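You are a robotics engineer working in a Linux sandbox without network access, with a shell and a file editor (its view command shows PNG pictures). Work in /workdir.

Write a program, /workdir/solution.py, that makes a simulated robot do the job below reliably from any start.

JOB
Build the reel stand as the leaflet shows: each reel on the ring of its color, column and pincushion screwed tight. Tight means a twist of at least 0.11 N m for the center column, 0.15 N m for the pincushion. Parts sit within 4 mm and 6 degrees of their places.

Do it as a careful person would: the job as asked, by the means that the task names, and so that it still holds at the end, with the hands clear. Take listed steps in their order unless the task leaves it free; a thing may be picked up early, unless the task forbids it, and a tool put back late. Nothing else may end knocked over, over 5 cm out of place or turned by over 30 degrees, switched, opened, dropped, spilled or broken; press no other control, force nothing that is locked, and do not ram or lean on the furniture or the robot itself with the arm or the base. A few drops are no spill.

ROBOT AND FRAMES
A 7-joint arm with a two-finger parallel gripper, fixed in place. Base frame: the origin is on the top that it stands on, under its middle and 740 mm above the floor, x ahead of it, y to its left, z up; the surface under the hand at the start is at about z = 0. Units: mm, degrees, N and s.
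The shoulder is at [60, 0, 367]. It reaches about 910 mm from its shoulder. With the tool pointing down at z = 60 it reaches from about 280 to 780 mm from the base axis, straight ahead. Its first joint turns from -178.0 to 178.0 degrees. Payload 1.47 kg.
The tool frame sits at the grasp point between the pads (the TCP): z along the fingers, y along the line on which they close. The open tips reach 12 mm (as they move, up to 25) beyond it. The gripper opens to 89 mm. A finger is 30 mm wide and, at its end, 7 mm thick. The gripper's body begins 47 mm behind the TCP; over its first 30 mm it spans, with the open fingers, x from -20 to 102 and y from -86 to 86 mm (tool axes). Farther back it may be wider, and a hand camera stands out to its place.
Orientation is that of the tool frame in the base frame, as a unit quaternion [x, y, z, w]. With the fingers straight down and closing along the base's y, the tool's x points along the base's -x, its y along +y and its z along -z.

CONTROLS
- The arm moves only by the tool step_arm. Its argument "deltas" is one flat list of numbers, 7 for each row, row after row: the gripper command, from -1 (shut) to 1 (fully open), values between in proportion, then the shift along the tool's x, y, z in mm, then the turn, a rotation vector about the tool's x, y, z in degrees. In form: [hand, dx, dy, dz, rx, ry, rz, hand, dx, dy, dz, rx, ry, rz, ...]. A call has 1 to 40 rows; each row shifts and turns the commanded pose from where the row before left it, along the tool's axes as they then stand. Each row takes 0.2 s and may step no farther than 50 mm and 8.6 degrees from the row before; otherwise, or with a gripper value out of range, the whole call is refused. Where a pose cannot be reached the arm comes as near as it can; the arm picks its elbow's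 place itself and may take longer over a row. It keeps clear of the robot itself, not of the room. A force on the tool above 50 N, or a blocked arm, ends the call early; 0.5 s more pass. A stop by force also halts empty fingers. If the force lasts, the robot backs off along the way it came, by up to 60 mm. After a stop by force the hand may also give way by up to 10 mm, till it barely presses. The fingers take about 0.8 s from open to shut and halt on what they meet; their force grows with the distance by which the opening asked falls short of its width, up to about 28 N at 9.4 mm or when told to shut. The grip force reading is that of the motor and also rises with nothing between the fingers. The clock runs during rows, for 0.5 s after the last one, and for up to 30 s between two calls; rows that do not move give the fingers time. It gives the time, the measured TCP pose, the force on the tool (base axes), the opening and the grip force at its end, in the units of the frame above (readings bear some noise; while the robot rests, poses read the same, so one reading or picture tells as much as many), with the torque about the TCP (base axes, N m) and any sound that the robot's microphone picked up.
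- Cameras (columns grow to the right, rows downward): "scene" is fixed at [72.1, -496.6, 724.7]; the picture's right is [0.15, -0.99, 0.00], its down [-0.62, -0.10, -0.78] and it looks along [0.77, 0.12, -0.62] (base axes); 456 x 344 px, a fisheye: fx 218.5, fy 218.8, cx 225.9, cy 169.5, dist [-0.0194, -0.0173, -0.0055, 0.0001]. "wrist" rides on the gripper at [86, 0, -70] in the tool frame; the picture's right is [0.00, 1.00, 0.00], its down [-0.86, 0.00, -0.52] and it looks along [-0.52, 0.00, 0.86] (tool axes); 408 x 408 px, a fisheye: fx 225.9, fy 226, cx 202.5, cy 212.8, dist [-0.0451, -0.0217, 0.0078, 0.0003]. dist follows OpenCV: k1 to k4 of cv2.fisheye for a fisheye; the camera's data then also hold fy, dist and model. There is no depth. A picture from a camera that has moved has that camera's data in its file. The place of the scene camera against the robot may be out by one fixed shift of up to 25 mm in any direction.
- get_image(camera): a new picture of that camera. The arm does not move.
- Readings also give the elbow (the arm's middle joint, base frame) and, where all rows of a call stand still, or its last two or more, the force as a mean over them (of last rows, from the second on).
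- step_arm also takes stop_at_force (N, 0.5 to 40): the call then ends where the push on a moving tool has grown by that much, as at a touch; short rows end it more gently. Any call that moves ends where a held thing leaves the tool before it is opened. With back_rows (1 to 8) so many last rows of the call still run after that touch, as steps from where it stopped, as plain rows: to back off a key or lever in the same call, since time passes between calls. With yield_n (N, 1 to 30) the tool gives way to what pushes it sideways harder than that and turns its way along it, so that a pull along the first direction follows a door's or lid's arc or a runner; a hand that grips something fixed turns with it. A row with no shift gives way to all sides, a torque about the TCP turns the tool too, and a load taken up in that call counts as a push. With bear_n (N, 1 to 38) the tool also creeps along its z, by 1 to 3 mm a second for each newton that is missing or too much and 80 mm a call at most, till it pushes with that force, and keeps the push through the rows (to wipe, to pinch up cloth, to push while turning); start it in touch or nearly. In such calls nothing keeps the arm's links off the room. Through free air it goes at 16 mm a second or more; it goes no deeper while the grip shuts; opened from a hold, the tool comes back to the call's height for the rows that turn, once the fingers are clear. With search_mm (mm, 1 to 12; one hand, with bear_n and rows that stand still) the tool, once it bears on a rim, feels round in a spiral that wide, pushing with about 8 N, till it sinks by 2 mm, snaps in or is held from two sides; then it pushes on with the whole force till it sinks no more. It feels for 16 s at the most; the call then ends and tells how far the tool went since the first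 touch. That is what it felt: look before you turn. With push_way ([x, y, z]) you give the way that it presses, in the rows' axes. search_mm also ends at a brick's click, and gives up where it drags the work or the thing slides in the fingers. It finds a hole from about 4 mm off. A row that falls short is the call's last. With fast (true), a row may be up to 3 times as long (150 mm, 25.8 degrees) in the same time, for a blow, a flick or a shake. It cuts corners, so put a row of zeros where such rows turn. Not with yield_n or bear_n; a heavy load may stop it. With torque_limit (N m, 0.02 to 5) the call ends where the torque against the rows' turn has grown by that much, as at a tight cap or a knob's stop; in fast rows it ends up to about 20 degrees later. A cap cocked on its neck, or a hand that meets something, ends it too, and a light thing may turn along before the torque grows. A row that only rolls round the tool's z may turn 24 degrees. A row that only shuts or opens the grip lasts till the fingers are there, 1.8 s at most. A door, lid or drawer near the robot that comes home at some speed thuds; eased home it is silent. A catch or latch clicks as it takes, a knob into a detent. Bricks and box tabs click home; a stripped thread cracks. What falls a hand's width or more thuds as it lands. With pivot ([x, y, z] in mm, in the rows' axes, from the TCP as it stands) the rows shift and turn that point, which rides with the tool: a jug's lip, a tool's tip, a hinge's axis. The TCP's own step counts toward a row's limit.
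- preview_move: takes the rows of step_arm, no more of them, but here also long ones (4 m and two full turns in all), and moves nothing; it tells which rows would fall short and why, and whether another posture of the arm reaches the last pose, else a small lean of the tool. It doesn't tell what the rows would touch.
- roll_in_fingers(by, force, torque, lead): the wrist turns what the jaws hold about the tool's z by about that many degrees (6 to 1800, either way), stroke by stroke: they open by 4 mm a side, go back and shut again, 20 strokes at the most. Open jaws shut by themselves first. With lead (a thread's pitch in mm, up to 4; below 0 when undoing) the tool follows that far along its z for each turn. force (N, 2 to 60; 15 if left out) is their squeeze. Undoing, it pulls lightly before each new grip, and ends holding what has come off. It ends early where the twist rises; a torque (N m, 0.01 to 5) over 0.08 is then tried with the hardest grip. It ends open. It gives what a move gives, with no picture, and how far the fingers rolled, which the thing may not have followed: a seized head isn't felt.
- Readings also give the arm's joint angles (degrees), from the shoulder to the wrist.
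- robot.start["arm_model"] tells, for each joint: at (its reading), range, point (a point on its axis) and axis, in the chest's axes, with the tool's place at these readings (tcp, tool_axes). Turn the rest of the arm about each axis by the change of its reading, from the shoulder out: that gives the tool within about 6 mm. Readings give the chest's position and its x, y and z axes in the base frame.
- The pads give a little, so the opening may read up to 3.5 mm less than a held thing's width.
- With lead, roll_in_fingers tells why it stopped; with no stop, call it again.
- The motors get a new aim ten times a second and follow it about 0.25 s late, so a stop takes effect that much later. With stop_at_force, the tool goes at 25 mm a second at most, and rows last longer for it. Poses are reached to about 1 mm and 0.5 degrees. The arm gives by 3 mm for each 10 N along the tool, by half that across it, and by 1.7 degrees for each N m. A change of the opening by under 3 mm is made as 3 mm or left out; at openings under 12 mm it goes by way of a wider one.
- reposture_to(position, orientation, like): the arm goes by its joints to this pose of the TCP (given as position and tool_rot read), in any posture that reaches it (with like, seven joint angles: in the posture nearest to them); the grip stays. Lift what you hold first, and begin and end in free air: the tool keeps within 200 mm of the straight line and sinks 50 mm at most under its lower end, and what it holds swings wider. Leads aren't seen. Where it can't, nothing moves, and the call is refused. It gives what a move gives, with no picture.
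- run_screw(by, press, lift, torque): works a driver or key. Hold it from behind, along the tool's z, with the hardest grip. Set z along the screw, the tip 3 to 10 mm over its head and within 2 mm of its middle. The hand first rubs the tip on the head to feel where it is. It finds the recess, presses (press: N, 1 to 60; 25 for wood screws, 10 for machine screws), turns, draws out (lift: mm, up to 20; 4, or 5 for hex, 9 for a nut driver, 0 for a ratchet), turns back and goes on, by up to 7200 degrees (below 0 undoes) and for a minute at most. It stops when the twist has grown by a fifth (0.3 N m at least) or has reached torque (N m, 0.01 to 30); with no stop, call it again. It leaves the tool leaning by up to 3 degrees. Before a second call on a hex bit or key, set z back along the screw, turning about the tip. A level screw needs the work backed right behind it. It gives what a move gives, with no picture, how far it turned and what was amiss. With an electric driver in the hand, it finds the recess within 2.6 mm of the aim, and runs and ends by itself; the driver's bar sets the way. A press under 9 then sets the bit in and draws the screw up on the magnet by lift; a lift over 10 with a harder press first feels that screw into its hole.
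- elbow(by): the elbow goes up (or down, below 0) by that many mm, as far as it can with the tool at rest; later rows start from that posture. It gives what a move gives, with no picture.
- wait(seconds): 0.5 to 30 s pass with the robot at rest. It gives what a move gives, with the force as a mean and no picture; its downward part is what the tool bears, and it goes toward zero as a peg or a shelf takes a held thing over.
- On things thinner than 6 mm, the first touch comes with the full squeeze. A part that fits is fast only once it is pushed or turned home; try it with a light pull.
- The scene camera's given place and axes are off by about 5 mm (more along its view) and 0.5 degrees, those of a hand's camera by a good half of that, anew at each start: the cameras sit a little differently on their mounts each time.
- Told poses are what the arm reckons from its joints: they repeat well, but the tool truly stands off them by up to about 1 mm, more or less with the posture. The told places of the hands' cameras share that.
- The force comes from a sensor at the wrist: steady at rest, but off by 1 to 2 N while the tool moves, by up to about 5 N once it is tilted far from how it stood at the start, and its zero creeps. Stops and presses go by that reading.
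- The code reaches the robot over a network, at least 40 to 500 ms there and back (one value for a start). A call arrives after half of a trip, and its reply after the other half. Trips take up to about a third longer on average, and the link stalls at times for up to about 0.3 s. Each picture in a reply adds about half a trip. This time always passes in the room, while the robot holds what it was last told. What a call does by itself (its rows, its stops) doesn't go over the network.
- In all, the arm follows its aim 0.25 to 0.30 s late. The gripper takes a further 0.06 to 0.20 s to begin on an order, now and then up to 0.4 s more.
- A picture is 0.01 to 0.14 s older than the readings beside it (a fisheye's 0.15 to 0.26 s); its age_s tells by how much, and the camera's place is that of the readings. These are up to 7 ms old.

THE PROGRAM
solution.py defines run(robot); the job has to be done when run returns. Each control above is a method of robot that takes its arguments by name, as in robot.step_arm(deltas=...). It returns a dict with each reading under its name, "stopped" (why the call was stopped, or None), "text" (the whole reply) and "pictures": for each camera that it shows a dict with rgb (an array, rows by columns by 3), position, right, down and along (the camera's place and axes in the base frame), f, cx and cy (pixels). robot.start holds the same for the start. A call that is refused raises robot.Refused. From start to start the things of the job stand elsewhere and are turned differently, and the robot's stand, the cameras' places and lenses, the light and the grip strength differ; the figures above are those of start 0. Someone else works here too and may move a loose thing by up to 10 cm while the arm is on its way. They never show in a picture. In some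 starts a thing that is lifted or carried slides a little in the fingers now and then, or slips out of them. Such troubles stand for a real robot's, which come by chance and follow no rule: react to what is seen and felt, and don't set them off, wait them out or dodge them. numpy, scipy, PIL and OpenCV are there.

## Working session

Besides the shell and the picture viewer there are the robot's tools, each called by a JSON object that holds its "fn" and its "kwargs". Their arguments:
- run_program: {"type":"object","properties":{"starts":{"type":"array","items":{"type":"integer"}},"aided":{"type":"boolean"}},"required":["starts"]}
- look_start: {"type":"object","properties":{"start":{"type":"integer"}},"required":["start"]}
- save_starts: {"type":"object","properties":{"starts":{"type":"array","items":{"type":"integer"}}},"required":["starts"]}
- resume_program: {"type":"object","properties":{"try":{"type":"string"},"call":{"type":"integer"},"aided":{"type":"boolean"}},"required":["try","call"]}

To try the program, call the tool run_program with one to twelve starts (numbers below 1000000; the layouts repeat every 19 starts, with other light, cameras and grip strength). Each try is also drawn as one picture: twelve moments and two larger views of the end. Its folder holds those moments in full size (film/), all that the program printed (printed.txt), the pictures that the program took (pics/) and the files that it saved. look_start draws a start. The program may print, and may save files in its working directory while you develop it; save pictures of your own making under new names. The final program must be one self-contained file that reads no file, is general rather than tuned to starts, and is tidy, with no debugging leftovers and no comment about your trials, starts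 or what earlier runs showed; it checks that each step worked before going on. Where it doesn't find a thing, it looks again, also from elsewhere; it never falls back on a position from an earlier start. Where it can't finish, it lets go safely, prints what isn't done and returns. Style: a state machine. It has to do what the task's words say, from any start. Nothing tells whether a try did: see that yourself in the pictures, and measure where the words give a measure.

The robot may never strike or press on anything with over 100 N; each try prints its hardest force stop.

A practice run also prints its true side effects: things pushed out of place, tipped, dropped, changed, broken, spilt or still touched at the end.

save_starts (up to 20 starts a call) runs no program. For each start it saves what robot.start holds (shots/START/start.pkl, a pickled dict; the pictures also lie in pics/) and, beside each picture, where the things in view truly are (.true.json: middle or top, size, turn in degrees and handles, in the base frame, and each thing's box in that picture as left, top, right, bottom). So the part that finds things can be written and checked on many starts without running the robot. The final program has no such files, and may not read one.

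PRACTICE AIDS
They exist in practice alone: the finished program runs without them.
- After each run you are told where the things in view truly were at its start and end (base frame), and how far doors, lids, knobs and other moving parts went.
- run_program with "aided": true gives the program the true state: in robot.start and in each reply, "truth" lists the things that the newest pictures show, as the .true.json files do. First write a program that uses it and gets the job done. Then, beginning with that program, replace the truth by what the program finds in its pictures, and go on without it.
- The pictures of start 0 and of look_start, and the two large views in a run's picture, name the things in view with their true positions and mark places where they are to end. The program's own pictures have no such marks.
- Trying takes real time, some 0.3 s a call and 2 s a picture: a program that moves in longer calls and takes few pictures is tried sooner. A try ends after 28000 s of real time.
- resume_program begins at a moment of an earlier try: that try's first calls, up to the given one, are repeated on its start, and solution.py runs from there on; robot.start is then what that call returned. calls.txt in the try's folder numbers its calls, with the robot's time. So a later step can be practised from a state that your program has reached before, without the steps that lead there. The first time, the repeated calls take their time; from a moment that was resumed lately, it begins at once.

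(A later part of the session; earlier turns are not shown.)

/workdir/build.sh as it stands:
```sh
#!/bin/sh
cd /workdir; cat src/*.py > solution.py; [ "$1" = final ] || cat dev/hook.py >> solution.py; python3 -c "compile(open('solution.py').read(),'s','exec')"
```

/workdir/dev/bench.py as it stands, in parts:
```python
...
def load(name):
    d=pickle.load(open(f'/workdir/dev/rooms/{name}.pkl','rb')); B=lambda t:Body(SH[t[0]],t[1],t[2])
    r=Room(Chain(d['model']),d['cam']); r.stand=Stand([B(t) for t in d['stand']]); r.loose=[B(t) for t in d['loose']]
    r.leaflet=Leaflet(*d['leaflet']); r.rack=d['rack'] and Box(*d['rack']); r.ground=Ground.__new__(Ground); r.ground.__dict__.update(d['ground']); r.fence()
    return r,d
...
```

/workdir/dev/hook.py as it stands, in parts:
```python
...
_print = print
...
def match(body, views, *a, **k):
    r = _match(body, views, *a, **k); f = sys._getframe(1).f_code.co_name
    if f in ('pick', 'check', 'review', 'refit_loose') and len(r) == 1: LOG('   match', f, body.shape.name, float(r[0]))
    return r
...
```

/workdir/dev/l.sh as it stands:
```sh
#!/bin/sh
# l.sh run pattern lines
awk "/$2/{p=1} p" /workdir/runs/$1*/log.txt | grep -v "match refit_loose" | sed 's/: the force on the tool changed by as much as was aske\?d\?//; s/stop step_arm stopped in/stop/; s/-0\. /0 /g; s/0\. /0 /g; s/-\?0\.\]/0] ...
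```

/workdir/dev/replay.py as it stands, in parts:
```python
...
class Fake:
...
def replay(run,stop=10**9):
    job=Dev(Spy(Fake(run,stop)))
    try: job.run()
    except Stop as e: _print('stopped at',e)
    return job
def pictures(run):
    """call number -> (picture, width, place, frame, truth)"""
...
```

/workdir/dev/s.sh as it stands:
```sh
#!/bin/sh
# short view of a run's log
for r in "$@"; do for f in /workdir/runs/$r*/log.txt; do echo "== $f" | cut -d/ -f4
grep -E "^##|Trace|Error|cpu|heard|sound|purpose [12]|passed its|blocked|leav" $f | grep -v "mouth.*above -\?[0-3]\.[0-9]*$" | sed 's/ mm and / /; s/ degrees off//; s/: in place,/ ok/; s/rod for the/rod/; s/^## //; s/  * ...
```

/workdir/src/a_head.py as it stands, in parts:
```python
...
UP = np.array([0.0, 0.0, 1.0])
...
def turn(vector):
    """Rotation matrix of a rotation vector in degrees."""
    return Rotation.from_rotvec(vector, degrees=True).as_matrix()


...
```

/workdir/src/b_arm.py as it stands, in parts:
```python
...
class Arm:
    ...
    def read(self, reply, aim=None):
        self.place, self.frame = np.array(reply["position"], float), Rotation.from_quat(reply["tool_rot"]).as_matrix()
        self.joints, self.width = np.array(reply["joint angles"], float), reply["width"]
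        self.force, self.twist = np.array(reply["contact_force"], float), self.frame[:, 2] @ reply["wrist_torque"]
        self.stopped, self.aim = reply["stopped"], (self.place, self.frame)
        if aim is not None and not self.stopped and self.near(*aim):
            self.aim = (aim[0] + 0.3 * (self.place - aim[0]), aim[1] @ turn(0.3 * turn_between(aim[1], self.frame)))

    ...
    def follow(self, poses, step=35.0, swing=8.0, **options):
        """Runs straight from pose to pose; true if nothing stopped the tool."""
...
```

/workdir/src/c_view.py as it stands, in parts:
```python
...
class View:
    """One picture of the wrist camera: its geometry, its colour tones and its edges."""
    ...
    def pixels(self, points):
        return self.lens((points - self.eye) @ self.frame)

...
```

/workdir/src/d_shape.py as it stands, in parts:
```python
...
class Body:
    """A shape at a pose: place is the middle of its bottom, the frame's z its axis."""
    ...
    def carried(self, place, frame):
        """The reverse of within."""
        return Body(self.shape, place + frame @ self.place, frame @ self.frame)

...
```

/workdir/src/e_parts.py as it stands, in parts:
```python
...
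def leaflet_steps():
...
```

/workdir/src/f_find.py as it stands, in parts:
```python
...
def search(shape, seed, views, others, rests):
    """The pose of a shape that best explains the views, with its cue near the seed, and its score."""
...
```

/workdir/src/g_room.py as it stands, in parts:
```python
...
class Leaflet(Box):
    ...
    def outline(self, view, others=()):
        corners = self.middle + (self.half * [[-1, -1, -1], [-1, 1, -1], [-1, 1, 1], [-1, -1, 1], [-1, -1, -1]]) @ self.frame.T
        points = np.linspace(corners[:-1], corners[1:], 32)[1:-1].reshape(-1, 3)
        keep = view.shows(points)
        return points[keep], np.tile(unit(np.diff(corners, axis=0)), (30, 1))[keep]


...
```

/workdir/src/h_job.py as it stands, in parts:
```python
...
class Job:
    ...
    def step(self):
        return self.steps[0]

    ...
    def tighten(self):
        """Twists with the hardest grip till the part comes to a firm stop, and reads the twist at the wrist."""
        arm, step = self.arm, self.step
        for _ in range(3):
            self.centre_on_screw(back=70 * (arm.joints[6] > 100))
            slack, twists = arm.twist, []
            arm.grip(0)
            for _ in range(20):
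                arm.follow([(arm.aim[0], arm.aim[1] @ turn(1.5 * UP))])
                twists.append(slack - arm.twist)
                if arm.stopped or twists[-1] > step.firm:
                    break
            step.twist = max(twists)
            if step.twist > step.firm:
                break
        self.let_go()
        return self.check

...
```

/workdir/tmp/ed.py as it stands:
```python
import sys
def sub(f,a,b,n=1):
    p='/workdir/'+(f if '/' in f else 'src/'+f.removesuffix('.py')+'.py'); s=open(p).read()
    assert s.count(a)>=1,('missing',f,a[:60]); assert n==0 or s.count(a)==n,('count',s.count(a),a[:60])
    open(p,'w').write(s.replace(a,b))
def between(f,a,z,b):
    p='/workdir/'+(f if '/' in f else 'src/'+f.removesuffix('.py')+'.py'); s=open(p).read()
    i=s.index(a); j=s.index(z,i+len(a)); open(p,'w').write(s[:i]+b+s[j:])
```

```bash
cd /workdir; dev/s.sh 031; grep -E "^\[|stand" runs/031_start62/log.txt | awk '/^\[/{s=$0} /^  stand/{ if ($0 ~ /False/ || $0 ~ /\] -?[0-9]*[2-9]\.[0-9]* m/ || $0 ~ /\] -?[1-9][0-9]\./) print s, $0}' | cut -c1-140 | head
```

```text
031_start59
P 2 [ -64. 16. 6. 161. 8. -8. -102.];P 1 [ 41. 47. 3. 133. 2. -46. -3.];BADFIT [ 1 -1 -2];centre column ok, 0.31 N m;rod green reel ok;rod red reel ok;rod blue reel ok;green reel ok;red reel: it has moved;red reel ok;blue reel ok;P 1 [-86. 7. -3. 162. 7. 41. 2.];P 1 [-88. 22. -0. 144. 0. 15. 90.];thimble ok;top plate ok;P 1 [-42. 7. -2. 159. -18. 42. -9.];pincushion ok, 0.32 N m;The reel stand is built.;cpu 109;
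031_start61
P 1 [-44. 31. -14. 132. -61. 44. 152.];centre column ok, 0.36 N m;rod green reel ok;rod red reel ok;rod blue reel ok;green reel ok;red reel ok;P 2 [-30. 57. 5. 80. 7. 32. -40.];P 1 [ 0. 49. 2. 131. 1. -45. -2.];blue reel ok;thimble ok;top plate ok;pincushion ok, 0.44 N m;The reel stand is built.;cpu 95;
031_start62
P 2 [-68. 24. 5. 154. 14. -18. 82.];P 1 [ 38. 47. 3. 133. 1. -46. -3.];centre column ok, 0.33 N m;rod green reel ok;rod red reel ok;rod blue reel ok;P 2 [ 8. 39. -2. 111. -4. 26. 44.];green reel ok;red reel ok;blue reel ok;thimble ok;top plate ok;P 1 [-53. 4. -1. 167. -0. 24. -0.];pincushion ok, 0.29 N m;The reel stand is built.;cpu 147;
031_start63
P 2 [-67. 27. -1. 133. -1. 20. -84.];P 1 [ -3. 46. 1. 141. -0. -51. -0.];centre column ok, 0.36 N m;rod green reel ok;rod red reel ok;rod blue reel ok;green reel ok;red reel ok;blue reel ok;2 SLID [ 2 0 -1] left 2;thimble ok;top plate ok;pincushion ok, 0.50 N m;The reel stand is built.;cpu 84;
031_start64
P 1 [-97. 39. 21. 164. -19. -48. -33.];centre column ok, 0.32 N m;rod green reel ok;rod red reel ok;rod blue reel ok;green reel ok;red reel: it has moved;red reel ok;blue reel ok;thimble ok;top plate ok;P 1 [-26. 5. -1. 165. -4. 24. -3.];pincushion ok, 0.43 N m;The reel stand is built.;cpu 100;
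031_start65
P 2 [-68. 17. -1. 150. 2. 13. -63.];P 1 [ -8. 45. 1. 147. 1. -57. -1.];centre column ok, 0.37 N m;rod green reel ok;rod red reel ok;rod blue reel ok;green reel ok;red reel ok;P 2 [-29. 67. 4. 60. 9. 42. -46.];P 1 [ -2. 50. 2. 125. 0. -40. -2.];blue reel ok;thimble ok;top plate ok;pincushion ok, 0.76 N m;The reel stand is built.;cpu 96;
[265 448s] check centre column   stand [0. 0.] 0.00 m 0.26 False T[-3.3 -0.1 -0.4] tilt 0/0
```

```bash
cd /workdir; export OMP_NUM_THREADS=1 OPENBLAS_NUM_THREADS=1; dev/l.sh 031_start62 "insert centre" 40; cat tmp/t27.py; python3 tmp/t27.py 031_start62 031_start65 031_start63 031_start64 2>&1 | cut -c1-400
```

```text
[156 247s] insert centre column
 inhand [0 0 1.5] [ 0 0 0] m 0.74 T[ 0.7 -0.3 -1.5] tilt 0/0
 stand [-0.1 0.1] -0.00 m 1.06 True T[ 0.6 0.2 -0.4] tilt 0/0
 inhand [0 0 0] [ 0 0 0] m 0.76 T[ 0.6 -0.1 -1.7] tilt 0/0
 stand [ 0.2 -0.3] 0.10 m 1.04 True T[ 0.7 -0.1 -0.4] tilt 0/0
 stop row 14 [325.7 -70.8 81.2] [-0.2 0.3 -2.4] [-0.09, -0.08, 0.03] 25.60
 lower: mouth [0 0] above -1.50
 inhand [0 0 0] [0 0 0] m 0.64 T[ 0.7 0.2 -1.5] tilt 0/0
[171 267s] screw centre column
 fingers rolled: 120.0
 fingers rolled: 360.0
 fingers rolled: 360.0
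 stop roll_in_fingers the twist at the wrist rose to the torque asked for [317.1 -61.3 71.6] [0.1 0.1 0.1] [-0.01, 0.01, 0.0] 38.40
 fingers rolled: 260.0
[187 370s] tighten centre column
 letgo [ 19. 9. -25. 166. 34. 7. 104.]
[265 448s] check centre column
 stand [0 0] 0.00 m 0.26 False T[-3.3 -0.1 -0.4] tilt 0/0
 find foot [(0.94, [330, -72, 13], 0), (0.15, [231, -191, 13], 0)]
 stand [0 0] 0.00 m 0.94 True T[ 0.7 -0.5 -0.4] tilt 0/0
[283 470s] check centre column
 stand [-0.1 0.1] 0.00 m 1.06 True T[ 0.6 -0.4 -0.4] tilt 0/0
 match check centre column 0.84
## centre column: in place, 0.7 mm and 0.3 degrees off, tightened with 0.33 N m
[289 478s] begin_step rod for the green reel
[289 478s] locate rod for the green reel
 stand [0.6 0 ] -0.30 m 1.02 True T[ 1.1 -0.4 -0.4] tilt 0/0
 find rod [(0.7, [488, 21, 51], 0)]
[299 492s] pick rod for the green reel
 part [488.3 20.8 50.5] T[ 0.3 -0.2 -1.5] tilt 0/0
 match pick rod 0.65
 held [ 0.4 0 29.3] 0.20 w 6.00 purpose 0 [ 0 16. 2. 138. -1. 26. 99.]
[311 511s] insert rod for the green reel
 inhand [0 0 0] [0 0 0] m 0.58 T[-0.3 -0.3 -1.4] tilt 0/0
 stand [-0.4 0 ] 0.20 m 1.04 True T[ 0.7 -0.4 -0.4] tilt 0/0
 inhand [0 0 0] [0 0 0] m 0.48 T[ 0.5 -1.2 -1.5] tilt 0/0
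 stand [-0.1 0.1] 0.10 m 1.02 True T[ 0.6 -0.3 -0.4] tilt 0/0
 stop row 16 [ 327.1 -112. 81.6] [0.1 0.2 0.6] [-0.04, -0.01, 0.01] 6.00
 lower: mouth [0 0] above -1.18
 inhand [ 0 0 0] [0 0 0] m 0.26 T[ 0.1 -0.3 -1.7] tilt 0/0
exec(open('/workdir/dev/replay.py').read())
import re
for d in sys.argv[1:]:
  for f in sorted(glob.glob(f'/workdir/runs/{d}*/log.txt')):
    run=f.split('/')[-2]; L=open(f).read(); rec=[r for _,r in Fake(run).rec if not isinstance(r,str)]
    for m in re.finditer(r'\[(\d+) \d+s\] tighten (\w+)[^\[]*(?:\[[^\]s]*\][^\[]*)*\[(\d+) \d+s\]',L):
        _print(run,m.group(2)[:4],*[f"{r['wrist_torque'][2]*100:.0f}" for r in rec[int(m.group(1))-1:int(m.group(3))-2] if 'wrist_torque' in r])
031_start62 cent -1 -2 -2 4 4 3 17 19 19 19 22 21 22 20 17 21 25 27 28 33 34 16 28 28 20 24 0 0 0 7 -2 19 21 17 29 31 24 28 30 28 18 22 17 19 22 20 27 28 25 29 26 0 0 0 5 3 2 20 21 14 21 24 23 22 26 33 28 25 28 20 21 16 14 23 24 29 0
031_start62 pinc -1 -1 -1 -1 0 0 18 17 20 20 24 27 28 -1
031_start65 cent -1 -1 0 0 1 -2 19 20 19 21 20 30 33 34 37 0
031_start65 pinc 0 0 0 0 0 1 15 16 18 19 18 19 20 20 76 0
031_start63 cent 0 0 -1 -1 -1 -1 17 18 19 19 19 19 29 27 26 21 23 27 29 30 35 0
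031_start63 pinc 0 0 0 0 -2 -2 14 16 17 19 20 18 20 20 50 -1
031_start64 cent -2 -2 -2 -2 -3 -3 19 19 18 19 18 23 24 27 28 24 24 23 20 18 12 17 20 23 25 24 -1 -1 -1 -3 -1 28 26 24 23 22 17 16 17 21 22 23 27 26 25 23 21 19 20 16 16 -2 -2 -2 -1 0 20 25 25 30 22 24 22 22 18 17 16 20 22 25 23 29 24 23 22 18 0
031_start64 pinc 0 1 0 2 2 2 19 17 18 20 19 20 19 45 1
```

```bash
cd /workdir; export OMP_NUM_THREADS=1 OPENBLAS_NUM_THREADS=1; cat > tmp/t56.py <<'E'
exec(open('/workdir/dev/replay.py').read())
import re
for d in sys.argv[1:]:
  for f in sorted(glob.glob(f'/workdir/runs/{d}*/log.txt')):
    run=f.split('/')[-2]; L=open(f).read(); rec=[r for _,r in Fake(run).rec if not isinstance(r,str)]
    m=re.search(r'\[(\d+) \d+s\] screw centre(.*?)\[(\d+) \d+s\] tighten centre.*?\[(\d+) \d+s\] check',L,re.S)
    if not m: continue
    a,b,c=int(m[1]),int(m[3]),int(m[4]); foot=lambda rs:[t for r in rs for t in r.get('truth') or [] if t['name']=='stand foot']
    f0,f1=foot(rec[:a])[-1],foot(rec[c:])[0]
    tw=np.array([r['wrist_torque'][2] for r in rec[b+5:c-3] if 'wrist_torque' in r]); 
    _print(run[4:],int(sum(map(float,re.findall(r'rolled: ([\d.]+)',m[2])))),'dyaw',int((f1['yaw']-f0['yaw']+180)%360-180),'d',(np.array(f1['centre'])-f0['centre'])[:2].astype(int),'n',c-b-10,':',*[f'{x*100:.0f}' for x in (tw-tw[0])[1:21]])
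E
python3 tmp/t56.py 027 028 031
```

```text
start1 1155 dyaw 0 d [-1  0] n 68 : 0 0 -1 -1 -1 -1 0 0 0 0 1 -1 -1 -1 -1 -1 0 0 0 0
start12 1154 dyaw 0 d [0 0] n 68 : 1 2 2 5 7 8 12 16 10 8 8 7 5 4 2 3 5 9 13 -18
start14 1073 dyaw 0 d [-1  0] n 11 : 4 6 4 7 9 8 6 14 12 19 23 26
start17 1162 dyaw 0 d [-1  0] n 12 : 0 0 0 0 1 5 1 6 7 11 13 14 19
start18 1111 dyaw 0 d [-1  1] n 6 : 2 2 3 4 3 3 21
start3 1067 dyaw 0 d [0 0] n 52 : 1 0 2 -3 2 3 14 15 15 13 5 9 7 2 4 8 10 10 14 -18
start0 1063 dyaw 0 d [0 0] n 13 : 1 2 2 2 2 12 12 10 8 7 9 11 15 18
start16 1080 dyaw 0 d [0 0] n 30 : 0 0 -1 9 13 11 10 8 5 7 8 12 15 16 15 14 11 11 9 -20
start18 1180 dyaw 0 d [0 0] n 25 : 1 1 1 1 1 10 13 16 17 18 16 14 9 9 4 5 8 12 15 -18
start21 1046 dyaw 0 d [-1  0] n 25 : 10 4 14 -2 1 -9 18 26 13 13 24 20 22 22 15 1 10 13 28 -7
start28 1153 dyaw 0 d [0 0] n 68 : 1 7 11 13 10 8 6 4 2 -2 1 1 6 7 10 13 11 6 4 -19
start3 1155 dyaw 0 d [0 0] n 68 : 1 0 -2 0 3 5 8 12 15 13 9 8 8 5 -2 2 5 8 7 -19
start59 1052 dyaw -1 d [2 1] n 68 : 2 -6 7 9 10 0 10 11 -3 6 7 0 1 3 8 3 3 -4 15 -10
start61 1152 dyaw 0 d [-1  0] n 65 : 1 2 2 3 1 11 14 16 11 12 10 9 2 2 5 5 9 13 15 -18
start62 1100 dyaw -49 d [4 0] n 68 : 2 2 2 5 4 5 3 0 4 8 10 11 16 17 -1 11 11 3 7 -17
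start63 1101 dyaw 0 d [0 0] n 13 : 1 2 2 2 2 12 10 9 4 6 10 12 13 18
start64 1161 dyaw 0 d [0 0] n 68 : 0 -1 0 -1 4 5 8 9 5 5 4 1 -1 -7 -2 1 4 6 5 -20
start65 1051 dyaw 0 d [-1  1] n 7 : 1 0 2 1 11 14 15 18
```

```bash
cd /workdir/tmp; cat > e4.py <<'E'
from ed import *
sub('h_job','''            for _ in range(20):
                arm.follow([(arm.aim[0], arm.aim[1] @ turn(1.5 * UP))])''','''            for _ in range(32):
                arm.follow([(arm.aim[0], arm.aim[1] @ turn(0.8 * UP))])''')
sub('h_job','''            if step.twist > step.firm:
                break''','''            if step.twist > min(step.firm, 2.4 * step.tight):
                break''')
E
python3 e4.py; cd ..; ./build.sh
```

```text
(no output)
```

{"fn": "run_program", "kwargs": {"starts": [66,67,68,69,70,71], "aided": true}}

```text
start 66: the program ran to its end; ended at 1506 s after 936 calls; force stops 0; side effects: none; picture: runs/032_start66/film.png
truly, at the start (base frame, mm): brass rod middle [610.0, -330.0, 52.0], turned 0.0 degrees; cotton reel middle [581.0, -247.0, 31.0], turned 173.0 degrees; brass rod middle [560.0, -330.0, 52.0], turned 0.0 degrees; cotton reel middle [512.0, -174.0, 17.0], turned 4.0 degrees; brass rod middle [510.0, -330.0, 52.0], turned 0.0 degrees; cotton reel middle [646.0, -287.0, 31.0], turned 20.0 degrees; top plate middle [45.0, -300.0, 26.0], turned 180.0 degrees; thimble middle [95.0, -228.0, 19.0], turned 0.0 degrees; center column middle [173.0, -398.0, 19.0], turned -131.0 degrees; pincushion middle [160.0, -255.0, 31.0], turned 0.0 degrees; stand foot middle [330.0, -280.0, 21.0], turned 180.0 degrees
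truly, at the end (base frame, mm): brass rod middle [295.0, -259.0, 54.0], turned 85.0 degrees; cotton reel middle [331.0, -321.0, 49.0], turned 131.0 degrees; cotton reel middle [295.0, -260.0, 49.0], turned -99.0 degrees; top plate middle [330.0, -280.0, 95.0], turned -178.0 degrees; thimble middle [330.0, -215.0, 37.0], turned -141.0 degrees; pincushion middle [330.0, -280.0, 127.0], turned -125.0 degrees; stand foot middle [330.0, -280.0, 21.0], turned 180.0 degrees; top parts board middle [90.0, -300.0, 9.0], turned -180.0 degrees; reel board middle [560.0, -290.0, 16.0], turned 180.0 degrees; stand leaflet middle [58.0, -559.0, 133.0], turned 178.0 degrees
The reel stand is built.

start 67: the program ran to its end; ended at 1300 s after 827 calls; force stops 0; side effects: none; picture: runs/032_start67/film.png
truly, at the start (base frame, mm): brass rod middle [660.0, -330.0, 52.0], turned 0.0 degrees; cotton reel middle [747.0, -308.0, 23.0], turned 13.0 degrees; brass rod middle [610.0, -330.0, 52.0], turned 0.0 degrees; cotton reel middle [491.0, -398.0, 17.0], turned 101.0 degrees; brass rod middle [560.0, -330.0, 52.0], turned 0.0 degrees; cotton reel middle [627.0, -263.0, 31.0], turned 111.0 degrees; top plate middle [97.0, -284.0, 26.0], turned 177.0 degrees; thimble middle [151.0, -215.0, 19.0], turned -3.0 degrees; center column middle [250.0, -405.0, 13.0], turned -44.0 degrees; pincushion middle [214.0, -245.0, 31.0], turned -3.0 degrees; stand leaflet middle [140.0, -555.0, 133.0], turned -179.0 degrees; top parts board middle [142.0, -286.0, 9.0], turned 177.0 degrees; stand foot middle [380.0, -280.0, 21.0], turned 180.0 degrees; orange shorts middle [-145.0, -225.0, 42.0], its own corners (two of the hem, then the upper outer ends) [[-117.0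, -177.0, 1.0], [-201.0, -211.0, 1.0], [-169.0, -263.0, 4.0], [-120.0, -262.0, 1.0]], the middle of its top edge [-125.0, -299.0, 2.0], 19% lying open
truly, at the end (base frame, mm): cotton reel middle [381.0, -321.0, 49.0], turned -88.0 degrees; cotton reel middle [343.0, -261.0, 49.0], turned -158.0 degrees; top plate middle [380.0, -280.0, 95.0], turned 180.0 degrees; thimble middle [380.0, -215.0, 37.0], turned 100.0 degrees; pincushion middle [380.0, -280.0, 127.0], turned 11.0 degrees; stand foot middle [380.0, -280.0, 21.0], turned 180.0 degrees; top parts board middle [142.0, -286.0, 9.0], turned 177.0 degrees; reel board middle [610.0, -290.0, 16.0], turned 180.0 degrees; stand leaflet middle [140.0, -555.0, 133.0], turned -179.0 degrees
The reel stand is built.

start 68: the program ran to its end; ended at 1642 s after 971 calls; force stops 0; side effects: none; picture: runs/032_start68/film.png
truly, at the start (base frame, mm): brass rod middle [594.0, 198.0, 52.0], turned 45.0 degrees; cotton reel middle [511.0, 185.0, 31.0], turned 62.0 degrees; brass rod middle [559.0, 162.0, 52.0], turned 45.0 degrees; cotton reel middle [681.0, 168.0, 19.0], turned -108.0 degrees; brass rod middle [523.0, 127.0, 52.0], turned 45.0 degrees; cotton reel middle [469.0, 266.0, 26.0], turned 178.0 degrees; top plate middle [180.0, -173.0, 26.0], turned -127.0 degrees; thimble middle [153.0, -89.0, 19.0], turned 53.0 degrees; center column middle [215.0, -265.0, 21.0], turned 172.0 degrees; pincushion middle [214.0, -54.0, 31.0], turned 53.0 degrees; stand leaflet middle [364.0, -331.0, 133.0], turned -137.0 degrees; top parts board middle [207.0, -137.0, 9.0], turned -127.0 degrees; stand foot middle [361.0, 35.0, 21.0], turned -135.0 degrees
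truly, at the end (base frame, mm): cotton reel middle [370.0, 76.0, 49.0], turned 4.0 degrees; cotton reel middle [321.0, 24.0, 49.0], turned 39.0 degrees; top plate middle [361.0, 36.0, 95.0], turned -15.0 degrees; thimble middle [314.0, 82.0, 37.0], turned 157.0 degrees; pincushion middle [360.0, 36.0, 127.0], turned -16.0 degrees; stand foot middle [360.0, 36.0, 21.0], turned -135.0 degrees; reel board middle [530.0, 191.0, 16.0], turned -135.0 degrees; top parts board middle [207.0, -137.0, 9.0], turned -127.0 degrees; stand leaflet middle [364.0, -331.0, 133.0], turned -137.0 degrees; small neck band middle [706.0, 139.0, 2.0], its own corners [[625.0, 108.0, 1.0], [671.0, 60.0, 1.0], [674.0, 60.0, 2.0], [626.0, 106.0, 3.0]], 55% lying open
The reel stand is built.

start 69: the program ran to its end; ended at 1307 s after 810 calls; force stops 0; side effects: none; picture: runs/032_start69/film.png
truly, at the start (base frame, mm): brass rod middle [560.0, -330.0, 52.0], turned 0.0 degrees; cotton reel middle [511.0, -172.0, 23.0], turned 178.0 degrees; brass rod middle [510.0, -330.0, 52.0], turned 0.0 degrees; cotton reel middle [436.0, -186.0, 17.0], turned -171.0 degrees; brass rod middle [460.0, -330.0, 52.0], turned 0.0 degrees; cotton reel middle [504.0, -276.0, 31.0], turned -132.0 degrees; top plate middle [-1.0, -308.0, 26.0], turned 179.0 degrees; thimble middle [50.0, -237.0, 19.0], turned -1.0 degrees; center column middle [249.0, -407.0, 13.0], turned -89.0 degrees; pincushion middle [115.0, -265.0, 31.0], turned -1.0 degrees; reel board middle [510.0, -290.0, 16.0], turned -180.0 degrees; stand foot middle [280.0, -280.0, 21.0], turned 180.0 degrees
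truly, at the end (base frame, mm): cotton reel middle [315.0, -258.0, 49.0], turned -124.0 degrees; brass rod middle [315.0, -258.0, 54.0], turned -16.0 degrees; cotton reel middle [282.0, -320.0, 49.0], turned 18.0 degrees; cotton reel middle [244.0, -260.0, 49.0], turned -30.0 degrees; top plate middle [281.0, -280.0, 95.0], turned -178.0 degrees; thimble middle [281.0, -214.0, 37.0], turned 119.0 degrees; center column middle [280.0, -279.0, 71.0], turned 164.0 degrees; pincushion middle [280.0, -279.0, 127.0], turned -28.0 degrees; stand foot middle [280.0, -279.0, 21.0], turned 180.0 degrees; reel board middle [510.0, -290.0, 16.0], turned 180.0 degrees; top parts board middle [44.0, -308.0, 9.0], turned 179.0 degrees; small neck band middle [597.0, -450.0, 2.0], its own corners [[518.0, -415.0, 1.0], [517.0, -481.0, 1.0], [518.0, -484.0, 2.0], [518.0, -418.0, 3.0]], 56% lying open
The reel stand is built.

start 70: the program ran to its end; ended at 1232 s after 789 calls; force stops 0; side effects: none; picture: runs/032_start70/film.png
truly, at the start (base frame, mm): brass rod middle [660.0, -330.0, 52.0], turned 0.0 degrees; cotton reel middle [651.0, -189.0, 23.0], turned 113.0 degrees; brass rod middle [610.0, -330.0, 52.0], turned 0.0 degrees; cotton reel middle [486.0, -224.0, 17.0], turned 90.0 degrees; brass rod middle [560.0, -330.0, 52.0], turned 0.0 degrees; cotton reel middle [725.0, -255.0, 23.0], turned 148.0 degrees; top plate middle [101.0, -282.0, 26.0], turned -172.0 degrees; thimble middle [140.0, -203.0, 19.0], turned 8.0 degrees; center column middle [209.0, -357.0, 21.0], turned 176.0 degrees; pincushion middle [208.0, -221.0, 31.0], turned 8.0 degrees; stand foot middle [380.0, -280.0, 21.0], turned -180.0 degrees; reel board middle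 [610.0, -290.0, 16.0], turned 180.0 degrees
truly, at the end (base frame, mm): cotton reel middle [380.0, -320.0, 49.0], turned 145.0 degrees; cotton reel middle [343.0, -260.0, 49.0], turned 68.0 degrees; top plate middle [379.0, -279.0, 95.0], turned 180.0 degrees; thimble middle [379.0, -214.0, 37.0], turned 118.0 degrees; pincushion middle [379.0, -280.0, 127.0], turned 5.0 degrees; stand foot middle [379.0, -280.0, 21.0], turned 180.0 degrees; top parts board middle [145.0, -275.0, 9.0], turned -172.0 degrees; reel board middle [610.0, -290.0, 16.0], turned -180.0 degrees; stand leaflet middle [122.0, -523.0, 133.0], turned -177.0 degrees
The reel stand is built.

start 71: the program ran to its end; ended at 2001 s after 996 calls; force stops 0; side effects: none; picture: runs/032_start71/film.png
truly, at the start (base frame, mm): brass rod middle [280.0, 510.0, 52.0], turned 90.0 degrees; cotton reel middle [174.0, 466.0, 31.0], turned -152.0 degrees; brass rod middle [280.0, 460.0, 52.0], turned 90.0 degrees; cotton reel middle [241.0, 390.0, 31.0], turned -136.0 degrees; brass rod middle [280.0, 410.0, 52.0], turned 90.0 degrees; cotton reel middle [215.0, 584.0, 17.0], turned -173.0 degrees; top plate middle [250.0, -55.0, 26.0], turned -90.0 degrees; thimble middle [178.0, -5.0, 19.0], turned 90.0 degrees; center column middle [373.0, -11.0, 13.0], turned 144.0 degrees; pincushion middle [357.0, 86.0, 28.0], turned 11.0 degrees; reel board middle [240.0, 460.0, 16.0], turned -90.0 degrees; stand foot middle [230.0, 230.0, 21.0], turned -90.0 degrees; small neck band middle [400.0, 548.0, 2.0], its own corners [[365.0, 468.0, 1.0], [431.0, 468.0, 1.0], [434.0, 469.0, 2.0], [367.0, 468.0, 3.0]], 56% lying open
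truly, at the end (base frame, mm): cotton reel middle [209.0, 265.0, 49.0], turned -31.0 degrees; cotton reel middle [270.0, 230.0, 49.0], turned -136.0 degrees; brass rod middle [271.0, 230.0, 54.0], turned 44.0 degrees; cotton reel middle [209.0, 195.0, 49.0], turned -104.0 degrees; top plate middle [230.0, 231.0, 95.0], turned 29.0 degrees; thimble middle [165.0, 230.0, 37.0], turned 100.0 degrees; center column middle [230.0, 230.0, 71.0], turned 140.0 degrees; pincushion middle [230.0, 230.0, 127.0], turned 173.0 degrees; stand foot middle [230.0, 230.0, 21.0], turned -90.0 degrees; top parts board middle [250.0, -10.0, 9.0], turned -90.0 degrees; stand leaflet middle [505.0, -8.0, 133.0], turned -94.0 degrees; reel board middle [240.0, 460.0, 16.0], turned -90.0 degrees
The reel stand is built.
```

```bash
cd /workdir; dev/s.sh 032; python3 tmp/t56.py 032
```

```text
032_start66
P 1 [-110. 35. 17. 159. -23. -43. -41.];BADFIT [ 0 1 -4];SLID [ 1 1 -3] left 3;centre column ok, 0.37 N m;rod green reel ok;SLID [-1 -1 13] left 13;SLID [ 0 -1 13] left 13;2 SLID [-1 -1 13] left 13;SLID [ 0 -1 13] left 13;SLID [ 0 -1 14] left 14;2 SLID [-1 -1 13] left 13;SLID [ 0 -1 14] left 14;SLID [ 0 0 13] left 13;SLID [ 0 -1 14] left 14;SLID [ 0 -1 14] left 11;SLID [ -4 -1 -10] left 13;SLID [ 9 0 -9] left 14;rod red reel: not at its place;SLID [ 1 -1 -2] left 2;rod red reel ok;P 2 [-45. 25. 10. 139. 12. 15. -85.];rod blue reel ok;P 2 [ -24. 32. 2. 124. 0. 25. -116.];green reel ok;red reel ok;blue reel ok;SLID [-2 0 1] left 3;SLID [-2 1 2] left 3;SLID [-1 0 2] left 2;SLID [-1 1 3] left 3;thimble ok;SLID [-1 1 3] left 1;top plate ok;pincushion ok, 0.28 N m;The reel stand is built.;cpu 112;
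032_start67
P 2 [ -63. 30. 0. 123. -7. 36. -104.];P 1 [ -7. 47. 1. 133. 1. -46. -1.];centre column ok, 0.31 N m;rod green reel ok;rod red reel ok;rod blue reel ok;P 2 [-44. 44. 0. 100. -0. 36. -54.];P 1 [-14. 46. 2. 148. 0. -60. -1.];green reel ok;red reel ok;blue reel ok;thimble ok;top plate ok;pincushion ok, 0.50 N m;The reel stand is built.;cpu 96;
032_start68
P 2 [-53. 11. -6. 161. 2. 6. 38.];P 1 [ 2. 47. 2. 136. 0. -48. -1.];SLID [ 0 -1 -3] left 3;centre column ok, 0.36 N m;rod green reel ok;rod red reel ok;rod blue reel ok;P 2 [ 30. 48. -12. 98. -20. 24. 75.];P 2 [30. 48. 1. 98. -2. 19. 1.];P 1 [ 61. 57. -22. 114. 25. -29. -11.];green reel ok;red reel ok;blue reel ok;thimble: it has moved;thimble ok;P 1 [-58. -0. 1. 167. 3. 28. 3.];top plate ok;P 1 [-18. 8. 1. 163. -4. 39. -1.];pincushion ok, 0.41 N m;The reel stand is built.;cpu 130;
032_start69
P 2 [-64. 28. 0. 131. 0. 21. -65.];P 1 [ -1. 47. 2. 134. 1. -46. -2.];centre column ok, 0.38 N m;rod green reel ok;rod red reel ok;rod blue reel ok;P 2 [ -29. 25. 2. 138. -1. 18. -126.];green reel ok;red reel: the arm was stopped (the held thing left the tool; the commanded pose is now the;red reel ok;blue reel ok;thimble ok;top plate ok;pincushion ok, 0.47 N m;The reel stand is built.;cpu 105;
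032_start70
P 1 [-48. 32. -9. 163. 14. -48. 31.];SLID [-2 0 3] left 3;centre column ok, 0.31 N m;rod green reel ok;rod red reel ok;rod blue reel ok;P 2 [-24. 37. -2. 110. -6. 45. -20.];P 1 [ 59. 63. -50. 130. 10. -10. 71.];green reel ok;red reel ok;blue reel ok;thimble ok;top plate ok;pincushion ok, 0.50 N m;The reel stand is built.;cpu 92;
032_start71
P 2 [ -3. 11. -0. 160. -3. 9. -54.];P 1 [ 42. 45. 3. 150. 1. -60. -2.];centre column ok, 0.36 N m;rod green reel ok 0.3 4.9;rod red reel ok;rod blue reel ok;green reel ok;red reel ok;P 1 [ 57. 50. 12. 126. -15. -39. -25.];blue reel ok;thimble: it has moved;P 1 [ -1. 2. 1. 172. -4. 36. -1.];thimble: the stand has moved;thimble ok;P 1 [-19. -2. 3. 170. 1. 27. -1.];top plate ok;P 1 [ 20. 15. -4. 150. 4. 26. -147.];pincushion ok, 0.28 N m;The reel stand is built.;cpu 130;
start66 1078 dyaw 0 d [0 0] n 19 : 2 2 1 3 2 4 3 3 2 6 5 9 9 11 11 12 17 17 18 20
start67 1069 dyaw 0 d [0 0] n 30 : 1 0 3 0 4 1 2 4 2 -1 4 3 3 7 7 10 8 12 13 10
start68 1080 dyaw 0 d [0 0] n 16 : 2 3 0 1 1 3 3 2 2 3 10 12 5 15 14 19 20
start69 1151 dyaw 0 d [0 1] n 18 : 2 5 4 3 3 4 1 3 5 8 10 12 12 15 15 18 18 16 21
start70 1083 dyaw 0 d [-1  0] n 30 : 1 2 0 3 3 2 2 2 0 3 2 4 5 4 7 8 7 9 13 14
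start71 1053 dyaw 0 d [0 0] n 16 : -3 1 2 2 2 2 3 3 2 4 2 2 3 13 16 17 19
```

```bash
cd /workdir; export OMP_NUM_THREADS=1 OPENBLAS_NUM_THREADS=1; dev/l.sh 032_start66 "pick rod for the red" 100 | grep -v "^ stand\|SLID\|^ rods" | head -56; cat > tmp/t57.py <<'E'
exec(open('/workdir/dev/replay.py').read())
run,nm,idx=sys.argv[1],sys.argv[2],eval(sys.argv[3]); sh=[s.shape for s in leaflet_steps() if s.name==nm][0]
P=pictures(run); H=[x for x in pickle.load(open(f'/workdir/runs/{run}/held.pkl','rb')) if x[1]==nm]; ims=[]
for x in [H[i] for i in idx]:
    p=P[x[0]]; v=View(p[0],p[1],x[4]); b=Body(sh,x[2],x[3]).carried(p[2],p[3]); c=v.pixels(b.middle).astype(int)
    im=cv2.resize(np.clip(p[0]['rgb'][:,:,::-1]*1.3,0,255).astype(np.uint8),None,fx=2,fy=2,interpolation=cv2.INTER_CUBIC); raw=im.copy()
    for q in v.pixels(b.outline(v)[0]): cv2.circle(im,tuple((q*2+.5).astype(int)),1,(0,0,255),-1)
    ims+=[a[max(0,c[1]*2-150):max(0,c[1]*2-150)+380,c[0]*2-80:c[0]*2+80] for a in (raw,im)]
    s=np.arange(-15,25,3.); _print(x[0],(match(b,[v],(),np.outer(s,p[3][:,2]))*100).round().astype(int))
cv2.imwrite('/workdir/tmp/m.png',np.hstack(ims))
E
python3 tmp/t57.py 032_start66 "rod for the red reel" "[0,2,5,12]"
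```

```text
[252 427s] pick rod for the red reel
 part [ 559.7 -329.6 50.7] T[-0.3 0.4 -1.3] tilt 0/0
 match pick rod 0.60
 held [-0.4 0 35.2] 0.30 w 5.50 purpose 0 [-34. 40 1. 96. -2. 45. 102.]
[263 445s] insert rod for the red reel
 inhand [ 0 0 0] [ 0 0 0] m 0.41 T[-1. 0.4 13.1] tilt 0/1
 inhand [ 0 0 0] [0 0 0] m 0.35 T[-0.7 0.4 13. ] tilt 0/1
 stop row 9 [ 365.1 -259.2 102.1] [ 0.1 -0.5 0.7] [0.01, -0.02, -0.01] 5.50
 lower: mouth [0 0] above 13.41
 inhand [0 0 0] [0 0 0] m 0.27 T[-0.9 0 12.9] tilt 0/1
 inhand [0 0 0] [0 0 0] m 0.36 T[-1.1 0.3 13.2] tilt 0/1
 stop row 9 [ 365. -259. 102.3] [0.2 0 0.7] [-0.04, 0.05, -0.01] 5.50
 lower: mouth [0 0] above 13.61
 inhand [0 0 0] [0 0 0] m 0.31 T[-0.7 0.3 13.1] tilt 1/1
 inhand [ 0 0 0] [ 0 0 0] m 0.39 T[-0.7 1.3 13.5] tilt 1/0
 stop row 9 [ 364.2 -259.6 102.4] [0.2 0.8 0.9] [-0.05, 0.0, -0.01] 5.50
 lower: mouth [-1.2 -0.9] above 13.71
 inhand [0 0 0] [0 0 0] m 0.29 T[-0.8 0.2 13.3] tilt 1/0
 inhand [0 0 0] [0 0 0] m 0.32 T[-0.8 0.3 13.3] tilt 1/0
 inhand [ 0 0 0] [0 0 0] m 0.35 T[-0.2 0.6 13.5] tilt 0/1
 stop row 10 [ 366.1 -258.7 102.3] [-0.1 0.3 0.9] [0.0, 0.05, -0.01] 5.50
 lower: mouth [1.2 0.9] above 13.61
 inhand [0 0 0] [ 0 0 0] m 0.26 T[ 0.4 0.4 13.1] tilt 0/1
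 inhand [0 0 0] [0 0 0] m 0.36 T[-0.2 1. 13.9] tilt 0/1
 inhand [ 4.4 0 23.9] [0 0 0] m 0.50 T[-4.1 -1.7 -9.9] tilt 0/1
 inhand [-12.9 0 -0.6] [ 0.1 -15. 0.3] m 0.71 T[ 7.1 5.8 -9.8] tilt 15/1
 stop row 15 [ 370.3 -253. 115.5] [0.4 0.5 0.8] [-0.03, 0.05, -0.01] 5.50
 lower: mouth [-0.9 1.2] above 3.25
 inhand [0 0 1.5] [0 0 0] m 0.73 T[ 4.5 3.7 -12.7] tilt 0/16
 letgo [ 364.6 -257.2 11.8] [-29. 15. -5. 138. -23. 34. 130]
[318 504s] check rod for the red reel
 match check rod -0.08
## rod for the red reel: not at its place
 find rod [(0.8, [419, -229, 18], 64), (0.23, [400, -246, 53], 4), (0.2, [413, -238, 54], 7)]
[328 516s] begin_step rod for the red reel
[328 516s] locate rod for the red reel
 find rod [(0.68, [609, -329, 50], 0)]
[338 531s] pick rod for the red reel
 part [ 609.4 -329.5 50 ] T[-0.6 0.5 -2. ] tilt 0/0
 match pick rod 0.68
 held [-0.2 0 36.9] 0.40 w 5.90 purpose 0 [-31. 47. 0 82. 0 50 88.]
[349 548s] insert rod for the red reel
 inhand [0 0 0] [0 0 0] m 0.58 T[ 0.4 0.7 -1.9] tilt 0/0
 inhand [ 0 0 0] [0 0 0] m 0.49 T[-0.1 1.4 -1.9] tilt 0/0
 stop row 16 [ 365.2 -259.2 89.1] [0.2 0.2 0.3] [0.04, 0.06, -0.01] 5.90
 lower: mouth [0 0] above -1.31
 inhand [0 0 0] [0 0 0] m 0.20 T[ 0.1 0.9 -1.8] tilt 0/0
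 letgo [ 365. -259. 8.7] [-41. 17. 0 143. -2. 20 100]
[367 572s] check rod for the red reel
 match check rod 0.56
## rod for the red reel: in place, 0.2 mm and 0.2 degrees off
[378 584s] begin_step rod for the blue reel
[378 584s] locate rod for the blue reel
 find rod [(0.77, [419, -230, 18], 68), (0.14, [419, -241, 52], 2), (0.11, [390, -257, 53], 3)]
[388 598s] pick rod for the blue reel
 part [ 419.1 -229.8 17.8] T[-0.9 0.2 -1.2] tilt 68/113
270 [31 33 35 37 39 41 41 38 39 39 36 29 16 10]
277 [18 24 25 25 28 27 25 25 25 27 30 29 31 33]
287 [29 31 35 39 39 39 37 32 31 36 40 29 26 31]
310 [50 41 38 38 34 39 36 33 32 28 27 25 24 25]
```

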